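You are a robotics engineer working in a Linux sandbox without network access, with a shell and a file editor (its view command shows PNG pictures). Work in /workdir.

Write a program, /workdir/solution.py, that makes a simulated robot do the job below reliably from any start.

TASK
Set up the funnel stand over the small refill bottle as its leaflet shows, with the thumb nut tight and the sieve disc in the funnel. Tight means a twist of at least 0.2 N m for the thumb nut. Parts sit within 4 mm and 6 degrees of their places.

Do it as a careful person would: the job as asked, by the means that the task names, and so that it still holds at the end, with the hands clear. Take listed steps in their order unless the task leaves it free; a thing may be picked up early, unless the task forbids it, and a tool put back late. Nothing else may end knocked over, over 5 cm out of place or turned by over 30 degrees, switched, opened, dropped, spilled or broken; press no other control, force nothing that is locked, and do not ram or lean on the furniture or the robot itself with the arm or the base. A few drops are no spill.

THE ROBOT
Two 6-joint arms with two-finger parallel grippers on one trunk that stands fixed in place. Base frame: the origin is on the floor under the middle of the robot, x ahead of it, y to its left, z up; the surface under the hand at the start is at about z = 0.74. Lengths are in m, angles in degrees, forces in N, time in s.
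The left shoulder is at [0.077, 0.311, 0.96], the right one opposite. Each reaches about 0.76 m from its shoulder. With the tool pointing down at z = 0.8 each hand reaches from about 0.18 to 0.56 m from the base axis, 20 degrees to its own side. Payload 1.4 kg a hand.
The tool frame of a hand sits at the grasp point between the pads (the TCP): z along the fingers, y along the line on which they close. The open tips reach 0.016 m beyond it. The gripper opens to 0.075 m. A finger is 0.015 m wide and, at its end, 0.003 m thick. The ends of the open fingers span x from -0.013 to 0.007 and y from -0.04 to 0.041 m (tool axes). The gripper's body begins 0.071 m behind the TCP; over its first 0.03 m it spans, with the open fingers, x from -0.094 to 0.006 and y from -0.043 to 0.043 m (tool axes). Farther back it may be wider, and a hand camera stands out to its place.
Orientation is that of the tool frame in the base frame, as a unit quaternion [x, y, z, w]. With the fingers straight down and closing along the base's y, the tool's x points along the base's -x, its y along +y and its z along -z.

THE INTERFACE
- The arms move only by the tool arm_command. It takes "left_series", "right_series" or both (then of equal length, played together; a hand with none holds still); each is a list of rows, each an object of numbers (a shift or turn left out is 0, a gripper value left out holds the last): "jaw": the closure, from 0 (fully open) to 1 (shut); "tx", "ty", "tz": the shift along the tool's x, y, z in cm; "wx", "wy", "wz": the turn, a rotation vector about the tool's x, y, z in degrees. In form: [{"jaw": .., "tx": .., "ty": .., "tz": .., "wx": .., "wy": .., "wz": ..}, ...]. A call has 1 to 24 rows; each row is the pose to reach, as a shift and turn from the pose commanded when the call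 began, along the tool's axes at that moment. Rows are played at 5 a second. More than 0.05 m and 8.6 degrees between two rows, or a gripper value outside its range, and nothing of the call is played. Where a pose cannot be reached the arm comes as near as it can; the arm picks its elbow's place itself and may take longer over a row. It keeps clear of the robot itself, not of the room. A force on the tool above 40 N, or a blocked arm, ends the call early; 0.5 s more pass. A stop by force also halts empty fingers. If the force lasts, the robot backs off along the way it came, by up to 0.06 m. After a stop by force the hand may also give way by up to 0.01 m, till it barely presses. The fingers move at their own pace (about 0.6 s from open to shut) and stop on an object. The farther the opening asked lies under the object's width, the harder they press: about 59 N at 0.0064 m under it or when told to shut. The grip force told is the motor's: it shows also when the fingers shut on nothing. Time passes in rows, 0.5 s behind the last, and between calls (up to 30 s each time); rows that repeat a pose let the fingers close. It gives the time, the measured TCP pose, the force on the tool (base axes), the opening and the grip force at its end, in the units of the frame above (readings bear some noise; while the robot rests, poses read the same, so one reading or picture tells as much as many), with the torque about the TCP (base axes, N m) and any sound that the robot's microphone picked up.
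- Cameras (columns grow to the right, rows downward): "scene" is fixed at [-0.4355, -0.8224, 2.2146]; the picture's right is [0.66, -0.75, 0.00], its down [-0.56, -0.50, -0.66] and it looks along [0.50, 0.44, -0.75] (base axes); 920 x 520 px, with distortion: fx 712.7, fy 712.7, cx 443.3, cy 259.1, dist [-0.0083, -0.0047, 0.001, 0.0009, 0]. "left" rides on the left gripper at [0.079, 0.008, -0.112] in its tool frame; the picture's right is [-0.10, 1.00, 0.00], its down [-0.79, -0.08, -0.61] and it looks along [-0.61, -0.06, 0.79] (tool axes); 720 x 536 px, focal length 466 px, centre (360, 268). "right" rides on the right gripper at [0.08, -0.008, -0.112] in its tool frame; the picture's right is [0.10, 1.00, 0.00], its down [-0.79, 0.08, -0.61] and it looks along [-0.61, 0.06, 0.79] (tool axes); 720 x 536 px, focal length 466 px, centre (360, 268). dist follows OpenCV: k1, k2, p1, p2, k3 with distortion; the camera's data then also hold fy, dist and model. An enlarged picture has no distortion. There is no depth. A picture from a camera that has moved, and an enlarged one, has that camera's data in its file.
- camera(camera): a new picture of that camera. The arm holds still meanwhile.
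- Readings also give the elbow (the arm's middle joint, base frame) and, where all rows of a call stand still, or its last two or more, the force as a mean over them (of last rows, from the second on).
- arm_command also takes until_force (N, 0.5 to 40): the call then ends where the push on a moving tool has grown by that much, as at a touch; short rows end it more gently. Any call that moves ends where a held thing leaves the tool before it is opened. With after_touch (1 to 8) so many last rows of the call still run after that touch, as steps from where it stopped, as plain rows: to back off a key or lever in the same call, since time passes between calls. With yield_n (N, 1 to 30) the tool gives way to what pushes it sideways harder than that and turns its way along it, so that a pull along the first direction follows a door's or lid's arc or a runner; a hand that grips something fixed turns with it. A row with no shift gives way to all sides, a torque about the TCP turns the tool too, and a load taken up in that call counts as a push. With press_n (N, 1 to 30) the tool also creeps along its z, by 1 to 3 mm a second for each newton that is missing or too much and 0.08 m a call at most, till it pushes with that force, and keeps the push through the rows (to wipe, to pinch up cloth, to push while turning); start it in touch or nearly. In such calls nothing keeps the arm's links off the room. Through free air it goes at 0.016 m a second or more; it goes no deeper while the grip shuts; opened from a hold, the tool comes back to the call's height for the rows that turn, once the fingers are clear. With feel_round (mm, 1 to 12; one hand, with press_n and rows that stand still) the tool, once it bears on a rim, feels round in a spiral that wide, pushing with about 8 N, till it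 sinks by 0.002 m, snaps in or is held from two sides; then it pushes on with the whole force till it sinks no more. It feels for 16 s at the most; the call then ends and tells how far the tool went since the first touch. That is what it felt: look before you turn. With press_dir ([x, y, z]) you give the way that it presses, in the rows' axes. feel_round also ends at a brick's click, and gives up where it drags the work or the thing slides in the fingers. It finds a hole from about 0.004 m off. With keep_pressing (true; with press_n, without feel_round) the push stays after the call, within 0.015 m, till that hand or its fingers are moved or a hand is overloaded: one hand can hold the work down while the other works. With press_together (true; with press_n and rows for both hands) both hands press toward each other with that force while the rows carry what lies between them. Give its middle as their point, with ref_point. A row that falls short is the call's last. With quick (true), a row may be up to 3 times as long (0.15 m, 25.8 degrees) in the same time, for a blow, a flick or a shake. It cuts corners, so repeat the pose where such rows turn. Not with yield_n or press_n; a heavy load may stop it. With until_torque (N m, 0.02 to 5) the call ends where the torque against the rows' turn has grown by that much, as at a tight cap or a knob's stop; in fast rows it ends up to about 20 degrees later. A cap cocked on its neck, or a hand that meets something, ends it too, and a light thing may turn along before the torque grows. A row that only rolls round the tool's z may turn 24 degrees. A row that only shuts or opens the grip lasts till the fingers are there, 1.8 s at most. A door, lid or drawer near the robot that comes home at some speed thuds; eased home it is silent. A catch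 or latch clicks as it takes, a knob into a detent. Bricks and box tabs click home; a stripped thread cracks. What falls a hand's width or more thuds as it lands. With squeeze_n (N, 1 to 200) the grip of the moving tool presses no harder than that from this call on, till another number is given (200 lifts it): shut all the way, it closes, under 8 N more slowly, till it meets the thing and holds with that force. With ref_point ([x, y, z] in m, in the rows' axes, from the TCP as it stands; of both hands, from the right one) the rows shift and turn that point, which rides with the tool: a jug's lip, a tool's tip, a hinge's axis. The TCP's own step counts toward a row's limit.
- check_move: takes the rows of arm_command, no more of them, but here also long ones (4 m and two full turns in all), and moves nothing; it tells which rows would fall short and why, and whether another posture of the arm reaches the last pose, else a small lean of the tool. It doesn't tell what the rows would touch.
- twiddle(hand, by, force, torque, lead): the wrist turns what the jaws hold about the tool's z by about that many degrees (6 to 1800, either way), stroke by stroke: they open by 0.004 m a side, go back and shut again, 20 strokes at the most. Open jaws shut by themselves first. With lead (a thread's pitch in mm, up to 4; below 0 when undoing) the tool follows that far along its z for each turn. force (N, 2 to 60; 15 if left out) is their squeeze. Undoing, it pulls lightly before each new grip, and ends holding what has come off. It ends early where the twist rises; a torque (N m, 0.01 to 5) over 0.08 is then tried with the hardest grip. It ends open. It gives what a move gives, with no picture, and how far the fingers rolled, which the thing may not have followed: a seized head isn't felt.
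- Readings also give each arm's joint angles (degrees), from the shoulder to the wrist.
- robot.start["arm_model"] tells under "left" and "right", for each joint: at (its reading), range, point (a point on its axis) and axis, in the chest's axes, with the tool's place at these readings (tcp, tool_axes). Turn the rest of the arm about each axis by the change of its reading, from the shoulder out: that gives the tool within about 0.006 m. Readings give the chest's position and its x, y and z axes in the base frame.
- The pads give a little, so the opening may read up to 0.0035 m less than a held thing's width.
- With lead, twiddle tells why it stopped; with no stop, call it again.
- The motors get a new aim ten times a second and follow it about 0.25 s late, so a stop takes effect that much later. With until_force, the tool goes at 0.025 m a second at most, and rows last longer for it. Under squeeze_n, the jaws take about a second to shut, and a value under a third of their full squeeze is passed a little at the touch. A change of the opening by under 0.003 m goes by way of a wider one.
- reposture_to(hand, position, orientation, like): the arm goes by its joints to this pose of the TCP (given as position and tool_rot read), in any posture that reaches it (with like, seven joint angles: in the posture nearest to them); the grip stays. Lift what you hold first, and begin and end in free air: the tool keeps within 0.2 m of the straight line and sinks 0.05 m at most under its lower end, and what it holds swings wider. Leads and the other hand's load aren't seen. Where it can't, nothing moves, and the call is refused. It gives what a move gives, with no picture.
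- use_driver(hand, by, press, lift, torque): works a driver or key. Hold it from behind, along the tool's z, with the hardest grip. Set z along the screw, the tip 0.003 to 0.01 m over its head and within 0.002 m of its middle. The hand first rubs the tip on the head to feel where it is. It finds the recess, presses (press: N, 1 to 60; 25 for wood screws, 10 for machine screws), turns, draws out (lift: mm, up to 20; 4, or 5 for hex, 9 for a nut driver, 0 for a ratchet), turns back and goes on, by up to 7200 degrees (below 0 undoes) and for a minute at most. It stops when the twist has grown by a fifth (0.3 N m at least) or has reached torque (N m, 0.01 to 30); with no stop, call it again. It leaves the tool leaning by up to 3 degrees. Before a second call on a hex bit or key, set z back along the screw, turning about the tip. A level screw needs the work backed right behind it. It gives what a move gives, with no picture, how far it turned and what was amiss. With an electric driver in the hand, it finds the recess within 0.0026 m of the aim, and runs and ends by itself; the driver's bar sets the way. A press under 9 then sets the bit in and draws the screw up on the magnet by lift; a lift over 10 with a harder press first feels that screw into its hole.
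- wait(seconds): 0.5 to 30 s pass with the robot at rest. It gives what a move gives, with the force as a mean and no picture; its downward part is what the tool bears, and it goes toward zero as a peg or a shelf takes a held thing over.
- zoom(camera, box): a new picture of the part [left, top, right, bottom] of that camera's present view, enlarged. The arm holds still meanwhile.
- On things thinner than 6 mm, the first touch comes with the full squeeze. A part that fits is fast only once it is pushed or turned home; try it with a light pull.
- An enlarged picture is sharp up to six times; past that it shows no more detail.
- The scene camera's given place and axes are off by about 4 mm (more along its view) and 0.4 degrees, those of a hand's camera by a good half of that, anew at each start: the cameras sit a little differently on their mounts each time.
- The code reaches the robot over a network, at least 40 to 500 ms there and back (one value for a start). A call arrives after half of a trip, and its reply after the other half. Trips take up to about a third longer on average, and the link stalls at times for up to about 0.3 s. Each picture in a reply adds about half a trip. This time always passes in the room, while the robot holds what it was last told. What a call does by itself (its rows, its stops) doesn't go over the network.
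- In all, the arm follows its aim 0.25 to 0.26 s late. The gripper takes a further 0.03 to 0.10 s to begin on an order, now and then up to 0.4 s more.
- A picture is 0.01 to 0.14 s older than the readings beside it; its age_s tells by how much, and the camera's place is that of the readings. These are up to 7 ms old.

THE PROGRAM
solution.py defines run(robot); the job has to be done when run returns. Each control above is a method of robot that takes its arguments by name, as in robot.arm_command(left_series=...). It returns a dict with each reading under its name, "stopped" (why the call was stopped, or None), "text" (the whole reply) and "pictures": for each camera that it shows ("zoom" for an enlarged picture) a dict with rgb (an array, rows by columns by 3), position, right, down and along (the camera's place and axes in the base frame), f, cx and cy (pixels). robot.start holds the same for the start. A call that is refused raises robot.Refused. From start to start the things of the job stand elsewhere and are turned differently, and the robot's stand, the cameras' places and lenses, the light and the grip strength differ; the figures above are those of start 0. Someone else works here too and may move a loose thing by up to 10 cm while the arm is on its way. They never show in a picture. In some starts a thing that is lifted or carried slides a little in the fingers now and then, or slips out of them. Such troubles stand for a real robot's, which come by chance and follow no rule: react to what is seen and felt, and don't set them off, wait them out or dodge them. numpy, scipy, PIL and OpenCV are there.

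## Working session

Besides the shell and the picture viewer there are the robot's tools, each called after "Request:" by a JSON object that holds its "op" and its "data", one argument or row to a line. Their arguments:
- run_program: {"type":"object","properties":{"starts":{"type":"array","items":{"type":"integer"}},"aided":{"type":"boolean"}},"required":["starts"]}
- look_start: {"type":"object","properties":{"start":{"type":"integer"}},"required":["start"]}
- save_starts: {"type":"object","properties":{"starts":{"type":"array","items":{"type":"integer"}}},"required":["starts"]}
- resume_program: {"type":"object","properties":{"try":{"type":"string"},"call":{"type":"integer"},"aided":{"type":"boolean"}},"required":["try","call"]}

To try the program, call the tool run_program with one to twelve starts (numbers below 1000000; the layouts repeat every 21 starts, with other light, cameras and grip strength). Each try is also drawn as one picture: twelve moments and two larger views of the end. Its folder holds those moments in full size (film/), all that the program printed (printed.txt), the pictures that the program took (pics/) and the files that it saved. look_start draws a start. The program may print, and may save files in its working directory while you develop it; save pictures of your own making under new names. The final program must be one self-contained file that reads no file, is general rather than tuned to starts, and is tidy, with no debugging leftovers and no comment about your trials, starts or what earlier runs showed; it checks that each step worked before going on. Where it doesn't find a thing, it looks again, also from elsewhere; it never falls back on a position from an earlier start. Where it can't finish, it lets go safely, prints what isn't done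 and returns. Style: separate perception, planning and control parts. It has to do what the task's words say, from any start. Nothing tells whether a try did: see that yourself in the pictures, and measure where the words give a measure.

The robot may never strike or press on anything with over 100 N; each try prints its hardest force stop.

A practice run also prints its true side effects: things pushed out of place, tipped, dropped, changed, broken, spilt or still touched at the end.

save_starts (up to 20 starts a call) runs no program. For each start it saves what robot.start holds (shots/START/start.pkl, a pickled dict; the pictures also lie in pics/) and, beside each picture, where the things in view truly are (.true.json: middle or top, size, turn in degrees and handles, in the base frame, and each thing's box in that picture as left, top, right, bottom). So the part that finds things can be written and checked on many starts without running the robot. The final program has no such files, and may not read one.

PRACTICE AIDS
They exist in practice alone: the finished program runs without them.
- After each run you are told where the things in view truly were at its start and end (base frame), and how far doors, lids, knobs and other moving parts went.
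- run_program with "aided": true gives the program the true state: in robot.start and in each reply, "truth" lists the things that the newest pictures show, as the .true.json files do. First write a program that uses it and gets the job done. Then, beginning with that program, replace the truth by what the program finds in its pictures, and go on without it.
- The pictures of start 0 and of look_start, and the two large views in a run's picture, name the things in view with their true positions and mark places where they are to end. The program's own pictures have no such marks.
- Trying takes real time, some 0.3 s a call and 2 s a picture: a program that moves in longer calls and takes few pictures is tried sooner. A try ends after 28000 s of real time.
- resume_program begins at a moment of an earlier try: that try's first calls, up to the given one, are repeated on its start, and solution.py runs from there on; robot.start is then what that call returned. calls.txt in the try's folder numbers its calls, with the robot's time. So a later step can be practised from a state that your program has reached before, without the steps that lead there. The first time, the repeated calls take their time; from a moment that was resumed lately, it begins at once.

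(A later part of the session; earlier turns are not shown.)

```bash
cd /workdir; ls; ls dev dev/src; wc -l dev/src/*; cat dev/build.sh; cat tmp/fa.py; cat dev/faults.py; cat dev/dbg.py
```

```text
__pycache__
dev
layouts.json
pics
runs
shots
solution.py
start0
tmp
dev:
aid.py
build.sh
conf.py
data.py
dbg.py
ed.py
eng.py
exp006.py
exp007.py
exp012.py
exp014.py
exp015.py
exp016.py
exp017.py
exp018.py
exp019.py
exp020.py
exp021.py
exp022.py
exp023.py
exp024.py
exp025.py
exp026.py
faults.py
lg.sh
lib0.py
off.py
old_cell.py
shapes0.py
show.py
sol.py
src
truthlib.py
vis.py

dev/src:
10_geometry.py
20_parts.py
30_vision.py
32_finding.py
35_rig.py
40_workplace.py
50_planning.py
52_looks.py
55_transfers.py
60_control.py
65_contact.py
70_handling.py
80_job.py
   246 dev/src/10_geometry.py
   290 dev/src/20_parts.py
   210 dev/src/30_vision.py
   121 dev/src/32_finding.py
   118 dev/src/35_rig.py
   217 dev/src/40_workplace.py
   137 dev/src/50_planning.py
    84 dev/src/52_looks.py
   175 dev/src/55_transfers.py
   123 dev/src/60_control.py
   123 dev/src/65_contact.py
   299 dev/src/70_handling.py
    81 dev/src/80_job.py
  2224 total
#!/bin/bash
# usage: dev/build.sh [extra files...]  -> solution.py and dev/sol.py
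cd /workdir; cat dev/src/*.py > dev/sol.py; cat dev/sol.py "$@" > solution.py; python3 -m py_compile solution.py

DROP_PARTS,DROP_HEIGHT,DROP_TILT,STOP_AFTER=(CUP,BOTTLE,POST),(.8,.92),15,POST


# ---------------------------------------------------------------- development only: forced drops
START=int(os.getcwd().split('start')[-1]) if 'start' in os.getcwd() else 0
FRNG=np.random.default_rng(START);DROPS=list(DROP_PARTS)
def b_put(h,arm,berths):
    part=arm.load.part
    if part in DROPS and berths[0].seat.receiver not in(None,HOLDER):
        DROPS.remove(part);a,b=arm.held,berths[0].frame
        for _ in range(300):
            T=nudged(a,gap(part.nearest(b,a),a)*FRNG.uniform(.2,.8));T[2,3]=FRNG.uniform(*DROP_HEIGHT)
            T=pivoted(T,T[:3,3],FRNG.normal(size=3)*DROP_TILT*DEG)@inv(arm.load.frame)
            if h.space(arm).strain(T)<1 and h.space(arm).route(arm.tool,T,.015) is not None: break
        h.go(arm,T);log('FAULT drop',part.name,(arm.held[:3,3]*1e3).round(),round(angle_between(arm.held[:3,2],Z)/DEG))
        arm.robot.arm_command(**{arm.side+'_series':[{'jaw':0}]*4});arm.grip(0)
wrap(Handling,'put',b_put)
def b_stop(job):
    if STOP_AFTER in job.place.mounted: print('STOP');raise Capped()
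wrap(Job,'move',b_stop)


# ---------------------------------------------------------------- development only
import pickle,time,json,os,traceback,builtins
np.set_printoptions(precision=1,suppress=True,linewidth=220)
U=np.array([1e3,1e3,1e3,1/DEG,1/DEG,1/DEG]);G={}
def log(*a):
    with open('log.txt','a') as f: builtins.print(f"[{G['r'].n} {G['r'].t:.0f}s]",*a,file=f)
def print(*a):
    log('PRINT',*a);builtins.print(f"[{G['r'].n}]",*[str(x)[:90] for x in a])
T0,CAP=time.time(),2800
class Capped(BaseException): pass
class Spy:
    def __init__(s,robot): s.r=robot;s.start=robot.start;s.Refused=robot.Refused;s.n=0;s.t=0;s.last=robot.start;s.truth={};s.seen={}
    def __getattr__(s,k):
        def f(**kw):
            if time.time()-T0>CAP or s.n>1100: raise Capped()
            r=getattr(s.r,k)(**kw);s.n+=1;s.last=r;s.t=r.get('time',s.t)
            for t in r.get('truth',[]):
                key=t['name'].split()[-1];old=s.truth.get(key);s.truth[key]=t;s.seen[key]=s.n
                held=[a.load.part.name.split()[-1] for a in G['h'].arms.values() if a.load] if 'h' in G else []
                if old and key not in held and key not in G.get('busy',()) and norm(np.subtract(old['centre'],t['centre']))>.003: log('   MOVED',key,old['centre'],'->',t['centre'],'tilt',t['tilt'],'yaw',old['yaw'],t['yaw'])
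            if k=='arm_command':
                sd='left' if 'left_series' in kw else 'right';rows=kw[sd+'_series']
                with open('raw.txt','a') as f: builtins.print(s.n,sd,len(rows),{a:round(b,2) for a,b in rows[-1].items()},{a:b for a,b in kw.items() if 'series' not in a},r[sd+'_position'],r[sd+'_joint angles'],r[sd+'_ft_force'],r[sd+'_wrist_torque'],[l for l in r['text'].split('\n') if not l.startswith(('left_','right_','chest','time'))],file=f)
            odd=[l for l in r['text'].split('\n') if l.strip() and not l.startswith(('left_','right_','chest','time')) and 'allow a turn' not in l]
            if odd and k in('arm_command','wait'): log('   TEXT',[o[:150] for o in odd])
            return r
        return f
    def tr(s,p):
        n=p.name.split()[-1];t=s.truth.get(n);return f"T{'' if s.seen.get(n,0)>s.n-4 else '(old)'}:{t['centre']} y{t['yaw']} t{t['tilt']}" if t else ''
NPIC=[0]
def draw(view,items,tag='',screens=()):
    im=np.ascontiguousarray(view.rgb[:,:,::-1])
    for (sh,T),col in zip(items,[(0,255,0),(255,0,255),(255,255,0),(0,255,255)]*5):
        for p in Outline(sh,T,view,[s for s in list(screens)+items if s[0] is not sh]).pixels: cv2.circle(im,(int(p[0]*8),int(p[1]*8)),7,col,-1,cv2.LINE_AA,3)
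    NPIC[0]+=1;cv2.putText(im,f'{NPIC[0]} {tag}',(3,18),0,0.6,(0,0,255),2);cv2.imwrite(f'd{NPIC[0]:03d}.jpg',im);return f'd{NPIC[0]}'
FITS=[];_fit=fit
def fit(shape,guess,views,*a,**k):
    f=_fit(shape,guess,views,*a,**k);FITS.append((shape,views[0],f));del FITS[:-40];return f
def wrap(owner,name,before=None,after=None):
    old=owner[name] if isinstance(owner,dict) else getattr(owner,name)
    def new(*a,**k):
        st=before(*a) if before else None;r=old(*a,**k)
        try:
            if after: after(st,r,*a)
        except Exception: log('DBGERR',traceback.format_exc()[-300:])
        return r
    owner.__setitem__(name,new) if isinstance(owner,dict) else setattr(owner,name,new)
def sf(f): return f'{f.score:.2f}/{f.share:.2f}'
def rel(p,T,ref):
    e=gap(p.nearest(T,ref),ref);R=ref[:3,:3];return np.r_[R.T@e[:3],R.T@e[3:]]*U
def a_exam(old,r,w,p,v):
    T=w.loose.get(p);fs=[f for sh,_,f in FITS[-2:]];G['busy']=G.get('busy',())
    log(' examine',p.name,*map(sf,fs),'NONE' if T is None else ('at',(T[:3,3]*1e3).round().tolist(),'tilt',round(angle_between(T[:3,2],Z)/DEG),'d',(gap(p.nearest(T,old),old)*U).round(1).tolist()),G['r'].tr(p),draw(v,[(p.shape,fs[0].frame if T is None else T)],'exam '+p.name,w.screens()))
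wrap(Workplace,'examine',lambda w,p,v:w.loose.get(p),a_exam)
def a_rev(old,r,w,v,*a):
    for p,T in old.items():
        if p not in w.loose: log('  review LOST',p.name,draw(v,[(p.shape,T)],'lost',w.screens()))
        elif not p.near(w.loose[p],T,8,6): log('  review moved',p.name,gap(p.nearest(w.loose[p],T),T)*U,G['r'].tr(p),draw(v,[(p.shape,w.loose[p])],'moved',w.screens()))
wrap(Workplace,'review',lambda w,*a:dict(w.loose),a_rev)
def b_load(w,a): FITS.clear();return a.load.frame
def a_load(old,v,w,a): (G.get('screw') and FITS[-1][2].score>.7) or log(' load',[sf(f) for _,_,f in FITS],gap(a.load.frame,old)*U,'w',round(a.width*1e3,1),draw(v,[(a.load.part.shape,a.held)],'load'))
wrap(Workplace,'check_load',b_load,a_load)
def a_gauge(_,r,w,p,exp,rec,views,*a):
    for (_,v,an),(_,_,f) in zip(FITS[::2],FITS[1::2]):
        home=w.things[rec];drift=rec.nearest(an.frame,home)@inv(home)
        log('    ',v.camera,sf(an),sf(f),rel(p,inv(drift)@f.frame,exp),draw(v,[(p.shape,f.frame),(rec.shape,an.frame)],v.camera+' '+p.name))
    log(' gauge',p.name,rel(p,r[0],exp),'sd %.1f'%(r[1]*1e3),G['r'].tr(p))
wrap(Workplace,'gauge',lambda *a:FITS.clear(),a_gauge)
def a_find(old,r,w,p,views,*a):
    if len(views)>5 and not os.path.exists('views.pkl'):
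        with open('views.pkl','wb') as f: Pk(f).dump((w.rig,[{k:x for k,x in vars(v).items() if k not in('soft','screens')} for v in views],G['r'].truth))
    if len(views)>1: log('  find',p.name,len(views),r and (w.loose[p][:3,3]*1e3).round(),r and round(angle_between(w.loose[p][:3,2],Z)/DEG),G['r'].tr(p))
wrap(Workplace,'find',None,a_find)
wrap(Workplace,'sight_base',None,lambda _,r,w,v:log('  base',v.camera,r,sf(FITS[-1][2]) if FITS else ''))
def b_take(h,p,t):
    G['part']=p.name.split()[-1];log('TAKE',p.name,t.side,p.grips.index(t.grip),'lean',round(np.arcsin(-(t.start@t.hold)[2,0])/DEG),'cost %.1f'%t.cost,'->',t.berth.seat.receiver.name if t.berth.seat.receiver else (t.berth.frame[:3,3].round(2),round(angle_between(t.berth.frame[:3,2],Z)/DEG)))
wrap(Handling,'move',b_take)
def a_carry(_,r,a,frames,**k):
    if 'berth' in G and a.load: log('     carry',len(frames),rel(a.load.part,a.held,G['berth'].frame),'M %.2f'%a.torque[2],'w %.1f'%(a.width*1e3),r or '')
wrap(Arm,'carry',None,a_carry)
wrap(globals(),'descend',None,lambda _,r,a,f,hs:log('     descended',rel(a.load.part,a.held,shifted(f,hs[-1]*MM*Z)),'lead',a.lead*U))
wrap(Handling,'insert',lambda h,a,b:G.update(berth=b),lambda _,r,*a:log(' insert',r))
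wrap(Screwing,'drive',lambda s:G.update(screw=1) or log(' screw',round(s.first/DEG),round(s.last/DEG)),lambda _,r,*a:G.pop('screw') and log(' screwed',r))
def a_stroke(nm):
    def f(a0,r,s):
        t=G['r'].truth
        log('     ',nm,r,round((a0-s.angle)/DEG),'axis',(s.axis[:3,3]*1e3).round(1),'hand',rel(NUT,s.arm.tool@inv(s.taken),s.axis)[:3],'grip',((s.taken[:3,3]-s.hold[:3,3])*1e3).round(1),'M %.2f'%s.arm.torque[2],'w %.1f'%(s.arm.width*1e3),*(['N',t['nut']['centre'][2],t['nut']['yaw'],'A',t['arm']['yaw'],t['arm']['tilt'],'P',t['post']['yaw']] if 'nut' in t else []))
    return f
for nm in('run_down','tighten'): wrap(Screwing,nm,lambda s:s.angle,a_stroke(nm))
wrap(Handling,'ring_pose',None,lambda _,r,h:log(' ring',gap(r,h.place.things[RING_ARM])*U,G['r'].tr(RING_ARM),G['r'].tr(POST)))
wrap(Handling,'align_ring',lambda h:G.update(part='arm'))
wrap(globals(),'twist',lambda a,p,an:a.tool,lambda t,r,a,p,an:log(' twist',round(an/DEG,1),gap(a.tool,t)*U,'M',a.torque[2],G['r'].tr(RING_ARM),G['r'].tr(POST),G['r'].tr(NUT)))
wrap(Workplace,'audit',lambda w,v:(FITS.clear(),list(w.mounted))[1],lambda m,r,w,v:log(' audit',len(v),[p.name for p in r],[p.name for p in m if p not in w.mounted],[sf(f) for _,_,f in FITS][:21]))
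wrap(globals(),'agreeing',None,lambda _,r,p,g,pr,s:len(r)<len(s) and log('     dropped',[i for i,x in enumerate(s) if not any(x is y for y in r)],'of',len(s)))
JOINTS=[]
wrap(Arm,'send',lambda a,c,*x,**k:[a.reading,a.command,*c],lambda c,r,a,*x,**k:JOINTS.append((G['r'].n,a.side,bool(a.load),r,np.array(c),a.reading)))
def b_attempt(job,step):
    def traced():
        try: step()
        except Setback: raise
        except Exception as e: log(traceback.format_exc()[-900:]);print('BUG',repr(e)[:100]);raise Capped()
    return traced
_attempt=Job.attempt;Job.attempt=lambda job,step:_attempt(job,b_attempt(job,step))
def b_grip(a,w,*x):
    if w==0 and not a.load: G['pre']=a.tool;G['busy']=[G['part'],'arm' if G['part']=='nut' else '']
def a_grip(_,r,a,w,*x):
    if w==0 and not a.load and not G.get('screw'): log(' grip w %.1f'%(a.width*1e3),'miss',G.get('miss'),'shift',gap(a.tool,G['pre'])*U)
wrap(Arm,'grip',b_grip,a_grip)
wrap(Arm,'settle',None,lambda _,r,a,goal,*x:G.update(miss=(goal[:3,:3].T@-a.miss(goal)[:3]*1e3).round(1)))
PARTS={p.name:p for p in THINGS}
class Pk(pickle.Pickler):
    def persistent_id(s,o):
        if isinstance(o,Part): return 'P'+o.name
        if isinstance(o,Spy): return 'R'
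        if isinstance(o,type) and globals().get(o.__name__) is o and o.__module__==Part.__module__: return 'C'+o.__name__
def save(job):
    cams=job.place.cameras;job.place.cameras=None
    with open(f"job{G['r'].n}.pkl",'wb') as f: Pk(f).dump((job.handling,{k:v for k,v in vars(job).items() if k not in('handling','place','arms')}))
    job.place.cameras=cams
def load(robot,path):
    class Un(pickle.Unpickler):
        def persistent_load(s,k): return robot if k=='R' else PARTS[k[1:]] if k[0]=='P' else globals()[k[1:]]
    return Un(open(path,'rb')).load()
def b_move(job):
    G['h']=job.handling;G['busy']=();log('MOVE cpu %.0f'%time.process_time());save(job)
wrap(Job,'move',b_move)
_run=run
def run(robot):
    G['r']=Spy(robot)
    try: _run(G['r'])
    except Capped: print('CAPPED')
    except Exception: print(traceback.format_exc()[-700:])
    pickle.dump(JOINTS,open('joints.pkl','wb'));log('cwd',os.getcwd())
    builtins.print('calls',G['r'].n,'time %.0f'%G['r'].t,'cpu %.0f'%time.process_time())
```

```bash
cd /workdir; cat dev/src/10_geometry.py dev/src/20_parts.py
```

```text
"""Set up the funnel stand over the refill bottle, in the order of its leaflet.

Perception fits the known shapes of the kit to the cameras' pictures. Planning chooses hands, holds,
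routes and places to look from. Control moves the soft arms and seats the parts with a light touch.
The job at the end ties these together; it looks before each grasp and after each release.
"""
import itertools
from dataclasses import dataclass, replace

import cv2
import numpy as np
from numpy.linalg import inv, norm
from scipy.spatial.transform import Rotation

MM = 1e-3
DEG = np.pi / 180
TABLE = 0.74
X, Y, Z = np.eye(3)


class Setback(Exception):
    """A step did not work out. It may be tried again."""


# ======================================================================================
# Geometry: poses are 4 x 4 matrices, small changes of pose are (shift, rotation vector)
# ======================================================================================

def turn(vector):
    vector = np.asarray(vector, float)
    return Rotation.from_rotvec(vector.reshape(-1, 3)).as_matrix().reshape(vector.shape + (3,))


def turn_vector(rotation):
    return Rotation.from_matrix(rotation).as_rotvec()


def pose(place=(0, 0, 0), rotation=np.eye(3)):
    place = np.asarray(place, float)
    frame = np.zeros(np.broadcast_shapes(place.shape[:-1], rotation.shape[:-2]) + (4, 4))
    frame[..., :3, :3], frame[..., :3, 3], frame[..., 3, 3] = rotation, place, 1
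    return frame


def spin(angle):
    return pose(rotation=turn(np.multiply.outer(angle, Z)))


def shifted(frame, shift):
    return pose(shift) @ frame


def nudged(frame, change):
    return pose(frame[:3, 3] + change[..., :3], turn(change[..., 3:]) @ frame[:3, :3])


def gap(frame, origin):
    """The change that takes origin to frame."""
    return np.r_[frame[:3, 3] - origin[:3, 3], turn_vector(frame[:3, :3] @ origin[:3, :3].T)]


def carry(frame, points):
    """Points given in a frame (or in each of many), expressed outside it."""
    points = np.asarray(points, float)
    moved = np.atleast_2d(points) @ np.swapaxes(frame[..., :3, :3], -1, -2) + frame[..., None, :3, 3]
    return moved[..., 0, :] if points.ndim == 1 else moved


def unit(vectors):
    return vectors / (norm(vectors, axis=-1, keepdims=True) + 1e-15)


def dot(a, b):
    return (a * b).sum(-1)


def angle_between(a, b):
    return np.arccos(np.clip(dot(unit(a), unit(b)), -1, 1))


def both(rotation):
    """A rotation that acts on both halves of a change of pose."""
    return np.kron(np.eye(2), rotation)


def belief(shifts_mm, turns_deg, axes=np.eye(3)):
    """The information matrix of a pose that is known this well along and about the axes."""
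    spread = np.r_[np.ones(3) * shifts_mm * MM, np.ones(3) * turns_deg * DEG]
    return both(axes) @ np.diag(spread ** -2) @ both(axes).T


def loosened(information, floor):
    """Information after an error that is known as well as floor has been added."""
    return information - information @ np.linalg.solve(information + floor, information)


def seen_at(information, lever):
    """Information about a pose, for a point of the same body from which lever leads to its origin."""
    transport = np.eye(6)
    transport[:3, 3:] = np.cross(np.eye(3), lever).T
    return transport.T @ information @ transport


def pivoted(frame, point, vector):
    return pose(point, turn(vector)) @ pose(-point) @ frame


def tool_turn(yaw, lean):
    """Tool axes with level closing line, the fingers leaning from straight down toward yaw."""
    return turn(np.multiply.outer(yaw, Z)) @ turn(np.multiply.outer(-lean, Y)) @ np.diag([-1., 1, -1])


def along(start, end):
    """A pose at start whose z leads to end."""
    return pose(start, turn(unit(np.cross(Z, end - start) + 1e-9 * X) * angle_between(Z, end - start)))


def straight(start, end, step=0.02, step_angle=5 * DEG):
    """Evenly spaced poses after start, up to end."""
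    change = gap(end, start)
    count = int(max(1, np.ceil(norm(change[:3]) / step), np.ceil(norm(change[3:]) / step_angle)))
    return nudged(start, np.outer(np.arange(1, count + 1) / count, change))


# ======================================================================================
# Shapes: surfaces whose edges can be looked for in pictures (sizes in mm)
# ======================================================================================

def turned(profile, x=0, sides=40):
    """A round surface. Rows: radius, height, rounding, how plainly that edge shows."""
    angles = np.arange(sides) * 2 * np.pi / sides
    circle = np.c_[np.cos(angles), np.sin(angles)] / np.cos(np.pi / sides)
    rings = [np.c_[circle * r + (x, 0), np.full(sides, z)] for r, z, *_ in profile]
    return np.array(rings) * MM, [row[2:] for row in profile], (0, 0)


def squared(profile, x=0, rounding=0, y=0):
    """A four-sided surface. Rows: half length, half width, height, rounding, plainness."""
    corners = np.array([[1, 1], [-1, 1], [-1, -1], [1, -1]])
    rings = [np.c_[corners * (a, b) + (x, y), np.full(4, z)] for a, b, z, *_ in profile]
    return np.array(rings) * MM, [row[3:] for row in profile], (rounding, 1)


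def block(half_x, half_y, bottom, top, x=0, rounding=0, foot=1, y=0):
    return squared([(0, 0, bottom, 0, 0), (half_x, half_y, bottom, rounding, foot),
                    (half_x, half_y, top, rounding, 1), (0, 0, top, 0, 0)], x, rounding, y)


def spread_along(starts, ends, step):
    """Points spread over line segments, as the segment's number and the share of its length."""
    counts = np.maximum(1, np.round(norm(ends - starts, axis=1) / step)).astype(int)
    rank = np.arange(counts.sum()) - np.repeat(np.cumsum(counts) - counts, counts)
    return np.repeat(np.arange(len(counts)), counts), (rank + 0.5) / np.repeat(counts, counts)


class Shape:
    """A solid. An edge with a plainness below zero counts only against the background."""

    def __init__(self, *surfaces):
        faces, edges = [], []
        for rings, ring_marks, side_marks in surfaces:
            following = np.roll(rings, -1, 1)
            quads = np.stack([rings[:-1], following[:-1], following[1:], rings[1:]], 2)
            normals = unit(np.cross(quads[:, :, 2] - quads[:, :, 0], quads[:, :, 3] - quads[:, :, 1]))
            faces.append(quads.reshape(-1, 4, 3))
            ones = np.ones((rings.shape[1], 1))
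            for i in range(len(rings) - 1):
                if i:
                    edges.append(np.hstack([rings[i], following[i], normals[i - 1], normals[i], ones * ring_marks[i]]))
                if rings[i, 0, 2] != rings[i + 1, 0, 2]:
                    edges.append(np.hstack([rings[i], rings[i + 1], normals[i], np.roll(normals[i], 1, 0),
                                            ones * side_marks]))
        self.faces, self.edges = np.concatenate(faces), np.vstack(edges)
        corners = self.faces.reshape(-1, 3)
        self.middle = (corners.min(0) + corners.max(0)) / 2
        self.radius = norm(corners - self.middle, axis=1).max()

    def facing(self, eye):
        """The faces that are turned toward eye, as seen from there, and their normals."""
        faces = self.faces - eye
        normals = np.cross(faces[:, 2] - faces[:, 0], faces[:, 3] - faces[:, 1])
        front = dot(normals, faces[:, 0]) < 0
        return faces[front], normals[front]

    def contour(self, eye, step):
        """Points on the edges that show from eye, with their directions and weights."""
        sight = eye - (self.edges[:, :3] + self.edges[:, 3:6]) / 2
        first, second = dot(self.edges[:, 6:9], sight), dot(self.edges[:, 9:12], sight)
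        outer = first * second < 0
        shown = outer | ((self.edges[:, 13] > 0) & (first > 0) & (second > 0))
        edges, outer = self.edges[shown], outer[shown]
        which, share = spread_along(edges[:, :3], edges[:, 3:6], step)
        start, end, side_a, side_b, marks = np.split(edges[which], [3, 6, 9, 12], 1)
        outer, rounding, plainness = outer[which], marks[:, :1] * MM, marks[:, 1]
        sharp, along = start + (end - start) * share[:, None], unit(end - start)
        outward, grazing = unit(side_a + side_b), unit(np.cross(along, eye - sharp))
        outward[outer] = (grazing * np.sign(dot(grazing, outward))[:, None])[outer]
        points = sharp + rounding * (outward - (side_a + side_b) / (1 + dot(side_a, side_b))[:, None])
        weights = np.where(outer, np.where(plainness < 0, -plainness, np.maximum(plainness, 0.7)), 0.7 * plainness)
        seen = ~self.hides(eye, sharp)
        return points[seen], along[seen], weights[seen]

    def hides(self, eye, points):
        rays = points - eye
        hidden = norm(np.cross(unit(rays), self.middle - eye), axis=1) < self.radius
        if hidden.any():
            rays, (faces, normals) = rays[hidden], self.facing(eye)
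            behind = (rays - 0.3 * MM * unit(rays)) @ normals.T < dot(normals, faces[:, 0])
            for i in range(4):
                behind &= rays @ np.cross(faces[:, i], faces[:, (i + 1) % 4]).T <= 0
            hidden[hidden] = behind.any(1)
        return hidden


class Lines:
    """Edges that show from any side, such as print."""

    def __init__(self, *lines):
        self.starts = np.vstack([line[:-1] for line in lines]) * MM
        self.ends = np.vstack([line[1:] for line in lines]) * MM
        self.middle = self.starts.mean(0)

    def contour(self, eye, step):
        which, share = spread_along(self.starts, self.ends, step)
        span = (self.ends - self.starts)[which]
        return self.starts[which] + span * share[:, None], unit(span), np.ones(len(which))


class Obstacle:
    """A rough solid of rounded prisms: x, bottom, top, half length, half width, corner radius."""

    def __init__(self, bulk, frame=pose(), padding=0.0):
        self.bulk, self.back, self.padding = np.array(bulk, float) * MM, inv(frame), padding

    def distance(self, points):
        x, y, z = np.moveaxis(points @ self.back[:3, :3].T + self.back[:3, 3], -1, 0)
        nearest = np.inf
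        for middle, bottom, top, half_x, half_y, corner in self.bulk:
            flat = beyond(abs(x - middle) - half_x + corner, abs(y) - half_y + corner) - corner
            nearest = np.minimum(nearest, beyond(flat, np.maximum(bottom - z, z - top)))
        return nearest - self.padding


def beyond(a, b):
    """Signed distance from a corner, given those from its two sides."""
    return np.sqrt(np.maximum(a, 0) ** 2 + np.maximum(b, 0) ** 2) + np.minimum(np.maximum(a, b), 0)


# ======================================================================================
# The kit (sizes in mm, each part's frame at the middle of its foot)
# ======================================================================================

@dataclass(frozen=True)
class Grip:
    """A place where the pads can take a part."""
    point: tuple            # between the pads, in the part's frame
    width: float
    opening: float
    depth: float = 11       # how far that point lies beyond the TCP
    yaws: tuple = (0,)      # directions across the closing line, degrees
    cost: float = 0

    def fits(self, opening):
        """Whether shut fingers that read this opening, in metres, hold it."""
        return -5 < opening / MM - self.width < 2


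@dataclass(eq=False)
class Part:
    name: str
    shape: Shape
    bulk: list              # rounded prisms: x, bottom, top, half length, half width, corner radius
    colour: tuple           # ranges of red to green, blue to green and brightness: logarithms, the table is 0
    patch: Shape = None     # what has that colour, if not all of it
    order: int = 1          # it looks alike after a turn by 360 / order degrees; 0 if it is round
    rests: tuple = ((0, 0),)    # ways to lie on the table: tilt about y in degrees, height of its frame
    layovers: tuple = ((0, 0),)     # ways to put it down there
    grips: tuple = ()
    squeeze: float = 200

    @property
    def girth(self):
        return max(half_x for _, _, _, half_x, _, _ in self.bulk) * MM

    def twins(self, count=24):
        count = self.order or count
        return spin(np.arange(count) * 2 * np.pi / count)

    def nearest(self, frame, like):
        """The pose that looks like frame and is turned most as like is."""
        between = frame[:3, :3].T @ like[:3, :3]
        angle = np.arctan2(between[1, 0] - between[0, 1], between[0, 0] + between[1, 1])
        if self.order:
            angle = np.round(angle * self.order / 2 / np.pi) * 2 * np.pi / self.order
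        return frame @ spin(angle)

    def near(self, frame, like, distance_mm, angle_deg):
        change = gap(self.nearest(frame, like), like)
        return norm(change[:3]) < distance_mm * MM and norm(change[3:]) < angle_deg * DEG

    def lying(self, rest, step):
        """Its distinct poses in one way of resting, in turns of step, with its coloured middle over the origin."""
        tilt, height = rest
        frame = pose([0, 0, TABLE + height * MM], turn(tilt * DEG * Y))
        frame[:2, 3] -= carry(frame, (self.patch or self.shape).middle)[:2]
        period = 2 * np.pi if tilt % 180 else 2 * np.pi / self.order if self.order else step
        return spin(np.arange(0, period - step / 2, step)) @ frame


def drum(radius, bottom, top, x=0):
    return x, bottom, top, radius, radius, radius


def brick(half_x, half_y, bottom, top, x=0):
    return x, bottom, top, half_x, half_y, 0


BLUE = (-0.6, -0.09), (0.18, 0.7), (-2.5, -0.3)
PALE = (-0.12, -0.005), (0.045, 0.22), (-0.9, 0.5)

BASE = Part(
    "base",
    Shape(block(95, 55, 1.5, 18, rounding=3, foot=-0.3),
          turned([(33.2, 17, 0, 0), (33.2, 18, 0, 0.3), (33.2, 22, 0, 1), (29.8, 22, 0, 1), (29.8, 18, 0, 0.3),
                  (29.8, 17, 0, 0)], 35),
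          squared([(13.2, 13.2, 17, 0, 0), (13.2, 13.2, 18, 0, 0.3), (13.2, 13.2, 68, 0.3, 1), (8.3, 8.3, 68, 0, 1),
                   (8.3, 8.3, 18, 0, 0), (0, 0, 18, 0, 0)], -60, 0.3)),
    [brick(95, 55, 0, 18), drum(33.2, 18, 22, 35), brick(13.2, 13.2, 18, 68, -60)], BLUE)

PLAN_VIEW = block(34.5, 60, -1, 0.2, 50, y=-102)
LEAFLET = Part(
    "leaflet", Shape(block(150.5, 210.5, -2, 0, 154.5, foot=0), PLAN_VIEW),
    [brick(153, 212, -60, 0, 153)], BLUE, Shape(PLAN_VIEW), rests=((-61.3, 0),))

HOLDER = Part(
    "holder",
    Shape(block(85, 40, 0, 14, rounding=2, foot=-0.3),
          squared([(17, 17, 13, 0, 0), (17, 17, 14, 0, 0.5), (17, 17, 40, 0.5, 1), (9.3, 9.3, 40, 0, 0.5),
                   (9.3, 9.3, 14, 0, 0), (0, 0, 14, 0, 0)], 50, 0.5),
          turned([(30, 13, 0, 0), (30, 14, 0, 1), (30, 80, 0.5, 1), (25, 80, 0.5, 1), (25, 15, 0, 0),
                  (0, 15, 0, 0)], -40)),
    [brick(85, 40, 0, 14), brick(17, 17, 14, 40, 50), drum(30, 14, 80, -40)],
    ((0.09, 0.32), (-0.36, -0.06), (-2.5, -0.3)),
    Shape(block(47, 40, 7, 14, 38), block(38, 5, 7, 14, -47, y=35), block(38, 5, 7, 14, -47, y=-35)))

CUP = Part(
    "drip cup",
    Shape(turned([(0, 0, 0, 0), (29, 0, 1, -0.4), (29, 18, 0.4, 1), (25.8, 18, 0.4, 1), (25.8, 3, 0, 0.5),
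                  (0, 3, 0, 0)])),
    [drum(29, 0, 18)], PALE,
    order=0, rests=((0, 0), (180, 18), (90, 29)), layovers=((0, 0), (90, 29)),
    grips=(Grip((0, 0, 14.5), 58, 75), Grip((0, 0, 5), 58, 75, cost=1)), squeeze=40)

BOTTLE = Part(
    "bottle",
    Shape(turned([(0, 0, 0, 0), (25, 0, 4, -0.4), (25, 29.6, 0, 1.5), (25, 36, 0, 1.5), (25, 62.9, 0, 1.5),
                  (25, 69.3, 0, 1.5), (25, 85, 0, 0), (12.5, 105.5, 0, 0), (12.5, 125, 0.3, 0.6), (11.3, 125, 0, 0),
                  (11.3, 100, 0, 0), (0, 100, 0, 0)])),
    [drum(25, 0, 90), drum(20, 90, 102), drum(12.5, 102, 125)], ((-0.7, -0.1), (-0.5, 0.04), (-2, -0.3)),
    Shape(*(turned([(25, z, 0, 0), (25, z + 6.4, 0, 0)]) for z in (29.6, 62.9))),
    order=0, rests=((0, 0), (90, 25)), layovers=((0, 0), (90, 25)),
    grips=(Grip((0, 0, 72), 50, 75, 4), Grip((0, 0, 116), 25, 55, 8, cost=0.6)), squeeze=40)

POST = Part(
    "post",
    Shape(block(8, 8, 0, 162, rounding=0.4), block(4.9, 4.9, 161, 173.5, rounding=1),
          turned([(3, 172, 0, 0), (3, 190, 1.5, 0), (0, 190, 0, 0)], sides=16)),
    [brick(8, 8, 0, 162), brick(5, 5, 162, 190)], ((-0.1, 0.09), (-0.07, 0.16), (-1, -0.12)),
    order=4, rests=((90, 8),), layovers=((90, 8),),
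    grips=(Grip((0, 0, 120), 16, 46, 4), Grip((0, 0, 145), 16, 46, 4, cost=0.3), Grip((0, 0, 120), 16, 46, 13, cost=1)))

RING_ARM = Part(
    "ring arm",
    Shape(squared([(5.5, 5.5, 1, 0, 0), (5.5, 5.5, 0, 0, 0.5), (13, 13, 0, 0.5, -0.5), (13, 13, 12, 0.5, 1),
                   (5.5, 5.5, 12, 0, 1), (5.5, 5.5, 1, 0, 0)], rounding=0.5),
          block(27, 7.8, 0, 12, 37, 0.5, -0.5),
          turned([(25.4, 1, 0, 0), (25.4, 0, 0, -0.7), (34, 0, 0.5, -0.5), (34, 12, 0.5, 1), (25.4, 12, 0.5, 1),
                  (25.4, 1, 0, 0)], 95)),
    [brick(13, 13, 0, 12), brick(27, 7.8, 0, 12, 37), drum(34, 0, 12, 95)], ((-0.12, 0.08), (-0.05, 0.24), (-3, -0.6)),
    grips=(Grip((44, 0, 10), 15.6, 40, yaws=(0, 180)), Grip((33, 0, 11), 15.6, 40, yaws=(0, 180), cost=0.4),
           Grip((95, 0, 11), 68, 75, yaws=(0, 25, 50, 130, 155, 180, 205, 230, 310, 335), cost=1)))

NUT = Part(
    "thumb nut",
    Shape(turned([(0, 0, 0, 0), (8, 0, 0, 0), (8, 4, 0, 0), (13.3, 4, 0, -0.7), (13.3, 14, 0, 1), (3.25, 14, 0, 1),
                  (3.25, 1, 0, 0), (0, 1, 0, 0)], sides=24)),
    [drum(13.3, 0, 14)], ((-0.06, 0.33), (-1.6, -0.38), (-2.5, 0.3)),
    order=0, rests=((0, 0), (180, 14), (90, 13.3)), layovers=((0, 0), (90, 13.3)),
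    grips=(Grip((0, 0, 12), 26.6, 48), Grip((0, 0, 6), 26.6, 48, 13, cost=1)))

FUNNEL = Part(
    "funnel",
    Shape(turned([(0, 0, 0, 0), (4.9, 0, 0.5, -0.5), (6.4, 30, 0, 0), (24, 62.5, 0, 0), (29, 62.5, 0.5, -1),
                  (29, 79, 0.4, 1), (26.3, 79, 0.4, 1), (26.3, 64.5, 0, 0.3), (21.4, 64.5, 0, 0.6), (21.4, 62.5, 0, 0),
                  (3, 32, 0, 0), (0, 32, 0, 0)])),
    [drum(6.4, 0, 33), drum(13, 33, 44), drum(21, 44, 58), drum(29, 58, 79)], ((0.34, 1.5), (-2, -0.08), (-2.5, 0)),
    order=0, rests=((0, 0), (180, 79), (69, 4.6)), layovers=((69, 4.6), (90, 29), (103, 46)),
    grips=(Grip((0, 0, 73), 58, 75), Grip((0, 0, 67), 58, 75, cost=1)), squeeze=40)

SIEVE = Part(
    "sieve disc",
    Shape(turned([(0, 0, 0, 0), (25, 0, 0.8, -0.4), (25, 3.8, 0.8, 1), (22.1, 3.8, 0, 1), (6, 3.8, 0, 0.3),
                  (6, 30, 2, 0), (0, 30, 0, 0)])),
    [drum(25, 0, 4), drum(6, 4, 30)], PALE,
    order=0, rests=((0, 0), (126, 22.5)), layovers=((0, 0), (60, 22.5), (126, 22.5)),
    grips=(Grip((0, 0, 24), 12, 36), Grip((0, 0, 2), 50, 75, 7, cost=1)), squeeze=40)


@dataclass(frozen=True)
class Seat:
    """A part's place in or on another one."""
    receiver: Part
    x: float                # in the frame of the base or the holder
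    z: float
    entry: float            # how far over its place the part comes into the receiver
    narrows: float          # from what height on it may touch
    limits: tuple = (5, 4)  # a part that is seen farther off than this (mm, degrees) is not home
    stroke: float = 0       # how many degrees it is turned there, either way
    spare: float = 20       # the gap that is kept over the receiver; a long part may slide down in the fingers


# The leaflet's steps, in their order.
STAND_SEATS = {
    CUP: Seat(BASE, 35, 18, 4, 4, (3, 2.5)),
    BOTTLE: Seat(CUP, 35, 21, 15, 15, spare=30),
    POST: Seat(BASE, -60, 18, 50, 50, spare=42),
    RING_ARM: Seat(POST, -60, 180, 28, 28, (7.5, 10)),
    NUT: Seat(POST, -60, 192, 16, 16, (7, 5), 40),
    FUNNEL: Seat(RING_ARM, 34.2, 129.5, 62.5, 16.5),    # these two make up for the post's lean, within their play
    SIEVE: Seat(FUNNEL, 33.6, 194, 14.5, 14.5, (7, 6)),
}
HOLDER_SEATS = {POST: Seat(HOLDER, 50, 14, 26, 26), FUNNEL: Seat(HOLDER, -40, 17.5, 62.5, 12)}
THINGS = (BASE, LEAFLET, HOLDER, POST, BOTTLE, FUNNEL, RING_ARM, NUT, CUP, SIEVE)


@dataclass(eq=False)
class Berth:
    """A pose in which a part may be left: on a seat, or else on the table."""
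    frame: np.ndarray
    seat: Seat = Seat(None, 0, 0, 0, 0)

    @property
    def hover(self):
        """The height from which the part is lowered, and to which it is lifted out."""
        return max(self.seat.entry + self.seat.spare, 30) * MM


# ======================================================================================
# The robot's build
# ======================================================================================

SIDES = {"left": 1, "right": -1}
OPEN = 0.075
UPPER_ARM, FOREARM, WRIST_LINK, ELBOW_KINK = 0.264, 0.2522, 0.074, 13.76 * DEG
WRIST = np.array([-0.044, 0, -0.1663])
LOWEST_JOINTS = np.array([-145, -88, 20, -88, -88, -118]) * DEG
HIGHEST_JOINTS = np.array([145, 118, 175, 88, 88, 118]) * DEG
STEADY_ELBOW = 48 * DEG     # a straighter arm holds its height badly
STIFFNESS = np.array([80, 80, 80, 10, 10, 10])      # N m per radian
FRICTION = np.array([0.12, 0.36, 0.28, 0.26, 0.16, 0.15]) * DEG     # how far a moving joint trails its aim


def other(side):
    return "right" if side == "left" else "left"


def shoulder(side):
    return np.array([0.06, 0.3 * SIDES[side], 0.96])


def joints_for(side, tool):
    """Joint angles for one or many tool poses; out of reach, the arm is stretched toward them."""
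    wrist = carry(tool, WRIST) - shoulder(side)
    swing = np.arctan2(wrist[..., 1], wrist[..., 0])
    out, across, _ = np.moveaxis(turn(np.multiply.outer(swing, Z)), -1, 0)
    tool_x, tool_z = tool[..., :3, 0], tool[..., :3, 2]
    aside = np.clip(dot(tool_z, across), -1, 1)
    link = unit(tool_z - aside[..., None] * across)
    inward = np.cross(across, link)
    roll = np.arctan2(dot(np.cross(inward, tool_x), tool_z), dot(inward, tool_x))
    end = wrist - WRIST_LINK * link
    reach, rise = dot(end, out) - 0.02, end[..., 2]
    bend = np.arccos(np.clip((reach ** 2 + rise ** 2 - UPPER_ARM ** 2 - FOREARM ** 2) / (2 * UPPER_ARM * FOREARM), -1, 1))
    lift = np.arctan2(reach, rise) - np.arctan2(FOREARM * np.sin(bend), UPPER_ARM + FOREARM * np.cos(bend))
    pitch = np.arctan2(dot(link, out), link[..., 2]) % (2 * np.pi) - lift - bend - ELBOW_KINK
    return np.stack([swing, lift, bend + ELBOW_KINK, pitch, np.arcsin(aside), roll], -1)


def chain(side, joints):
    """A point on each joint's axis, the axes and the tool's pose, for one or many postures."""
    _, lift, elbow, pitch, aside, roll = np.moveaxis(joints[..., None], -2, 0)
    out, across, up = np.moveaxis(turn(np.multiply.outer(joints[..., 0], Z)), -1, 0)
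    upper, fore, link = (np.sin(a) * out + np.cos(a) * up for a in (lift, lift + elbow - ELBOW_KINK, lift + elbow + pitch))
    steps = [0 * out, 0.02 * out, UPPER_ARM * upper, FOREARM * fore, WRIST_LINK * link, 0 * out]
    points = shoulder(side) + np.cumsum(np.stack(steps, -2), -2)
    outward = np.cross(link, across)
    tool_z = np.cos(aside) * link + np.sin(aside) * across
    tool_x = -np.cos(roll) * outward - np.sin(roll) * np.cross(tool_z, outward)
    rotation = np.stack([tool_x, np.cross(tool_z, tool_x), tool_z], -1)
    axes = np.stack([up, across, across, across, outward, tool_z], -2)
    return points, axes, pose(points[..., 5, :] - rotation @ WRIST, rotation)


def weight_torques(points, axes, tool):
    """About what the arm's own weight puts on each joint."""
    centres = (points[..., 1:5, :] + points[..., 2:, :]) / 2
    centres = np.concatenate([centres, carry(tool, [[-0.04, 0, -0.09]])], -2)
    borne = np.triu(np.ones((6, 5)), -1) * [1, 1, 0.4, 0.35, 0.6] * 9.81
    return dot(axes, np.cross(Z, borne @ centres - borne.sum(1)[:, None] * points))


def joint_margin(joints):
    return np.minimum(joints - LOWEST_JOINTS, HIGHEST_JOINTS - joints).min(-1)


def finger_edges(width):
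    edge = np.array([[8.7, 18, -44.2], [8.5, 6.2, -15.6], [6.5, 2.6, 14], [6.5, 0, 14], [-5.1, 0, 14],
                     [-21.8, 0, -7.2], [-38.3, 0, -34.2]]) + Y * width / MM / 2
    return Lines(edge, edge * [1, -1, 1])


def limb_shape(start, end):
    """A link of the arm, and its pose."""
    length = norm(end - start) / MM
    return Shape(turned([(0, -35, 0, 0), (42, -35, 0, 0), (42, length + 35, 0, 0), (0, length + 35, 0, 0)], sides=6)), along(start, end)


def hand_shape(width):
    """The hand, a little too large, for telling what it hides."""
    surfaces = [block(52, 75, -105, -61, -44), block(34, 34, -205, -105, -44)]
    for sign in (1, -1):
        rings = np.array([[[8, -1, z], [8, thick, z], [back, thick, z], [back, -1, z]] if thick else [[0, 0, z]] * 4
                          for thick, z, back in ((0, -66, 0), (25, -66, -62), (25, -55, -54), (8, -15, -29),
                                                 (3, 15, -7), (0, 15, 0))]) * MM + Y * width / 2
        surfaces.append((rings[:, ::sign] * [1, sign, 1], [(0, 0)] * 6, (0, 0)))
    return Shape(*surfaces)
```

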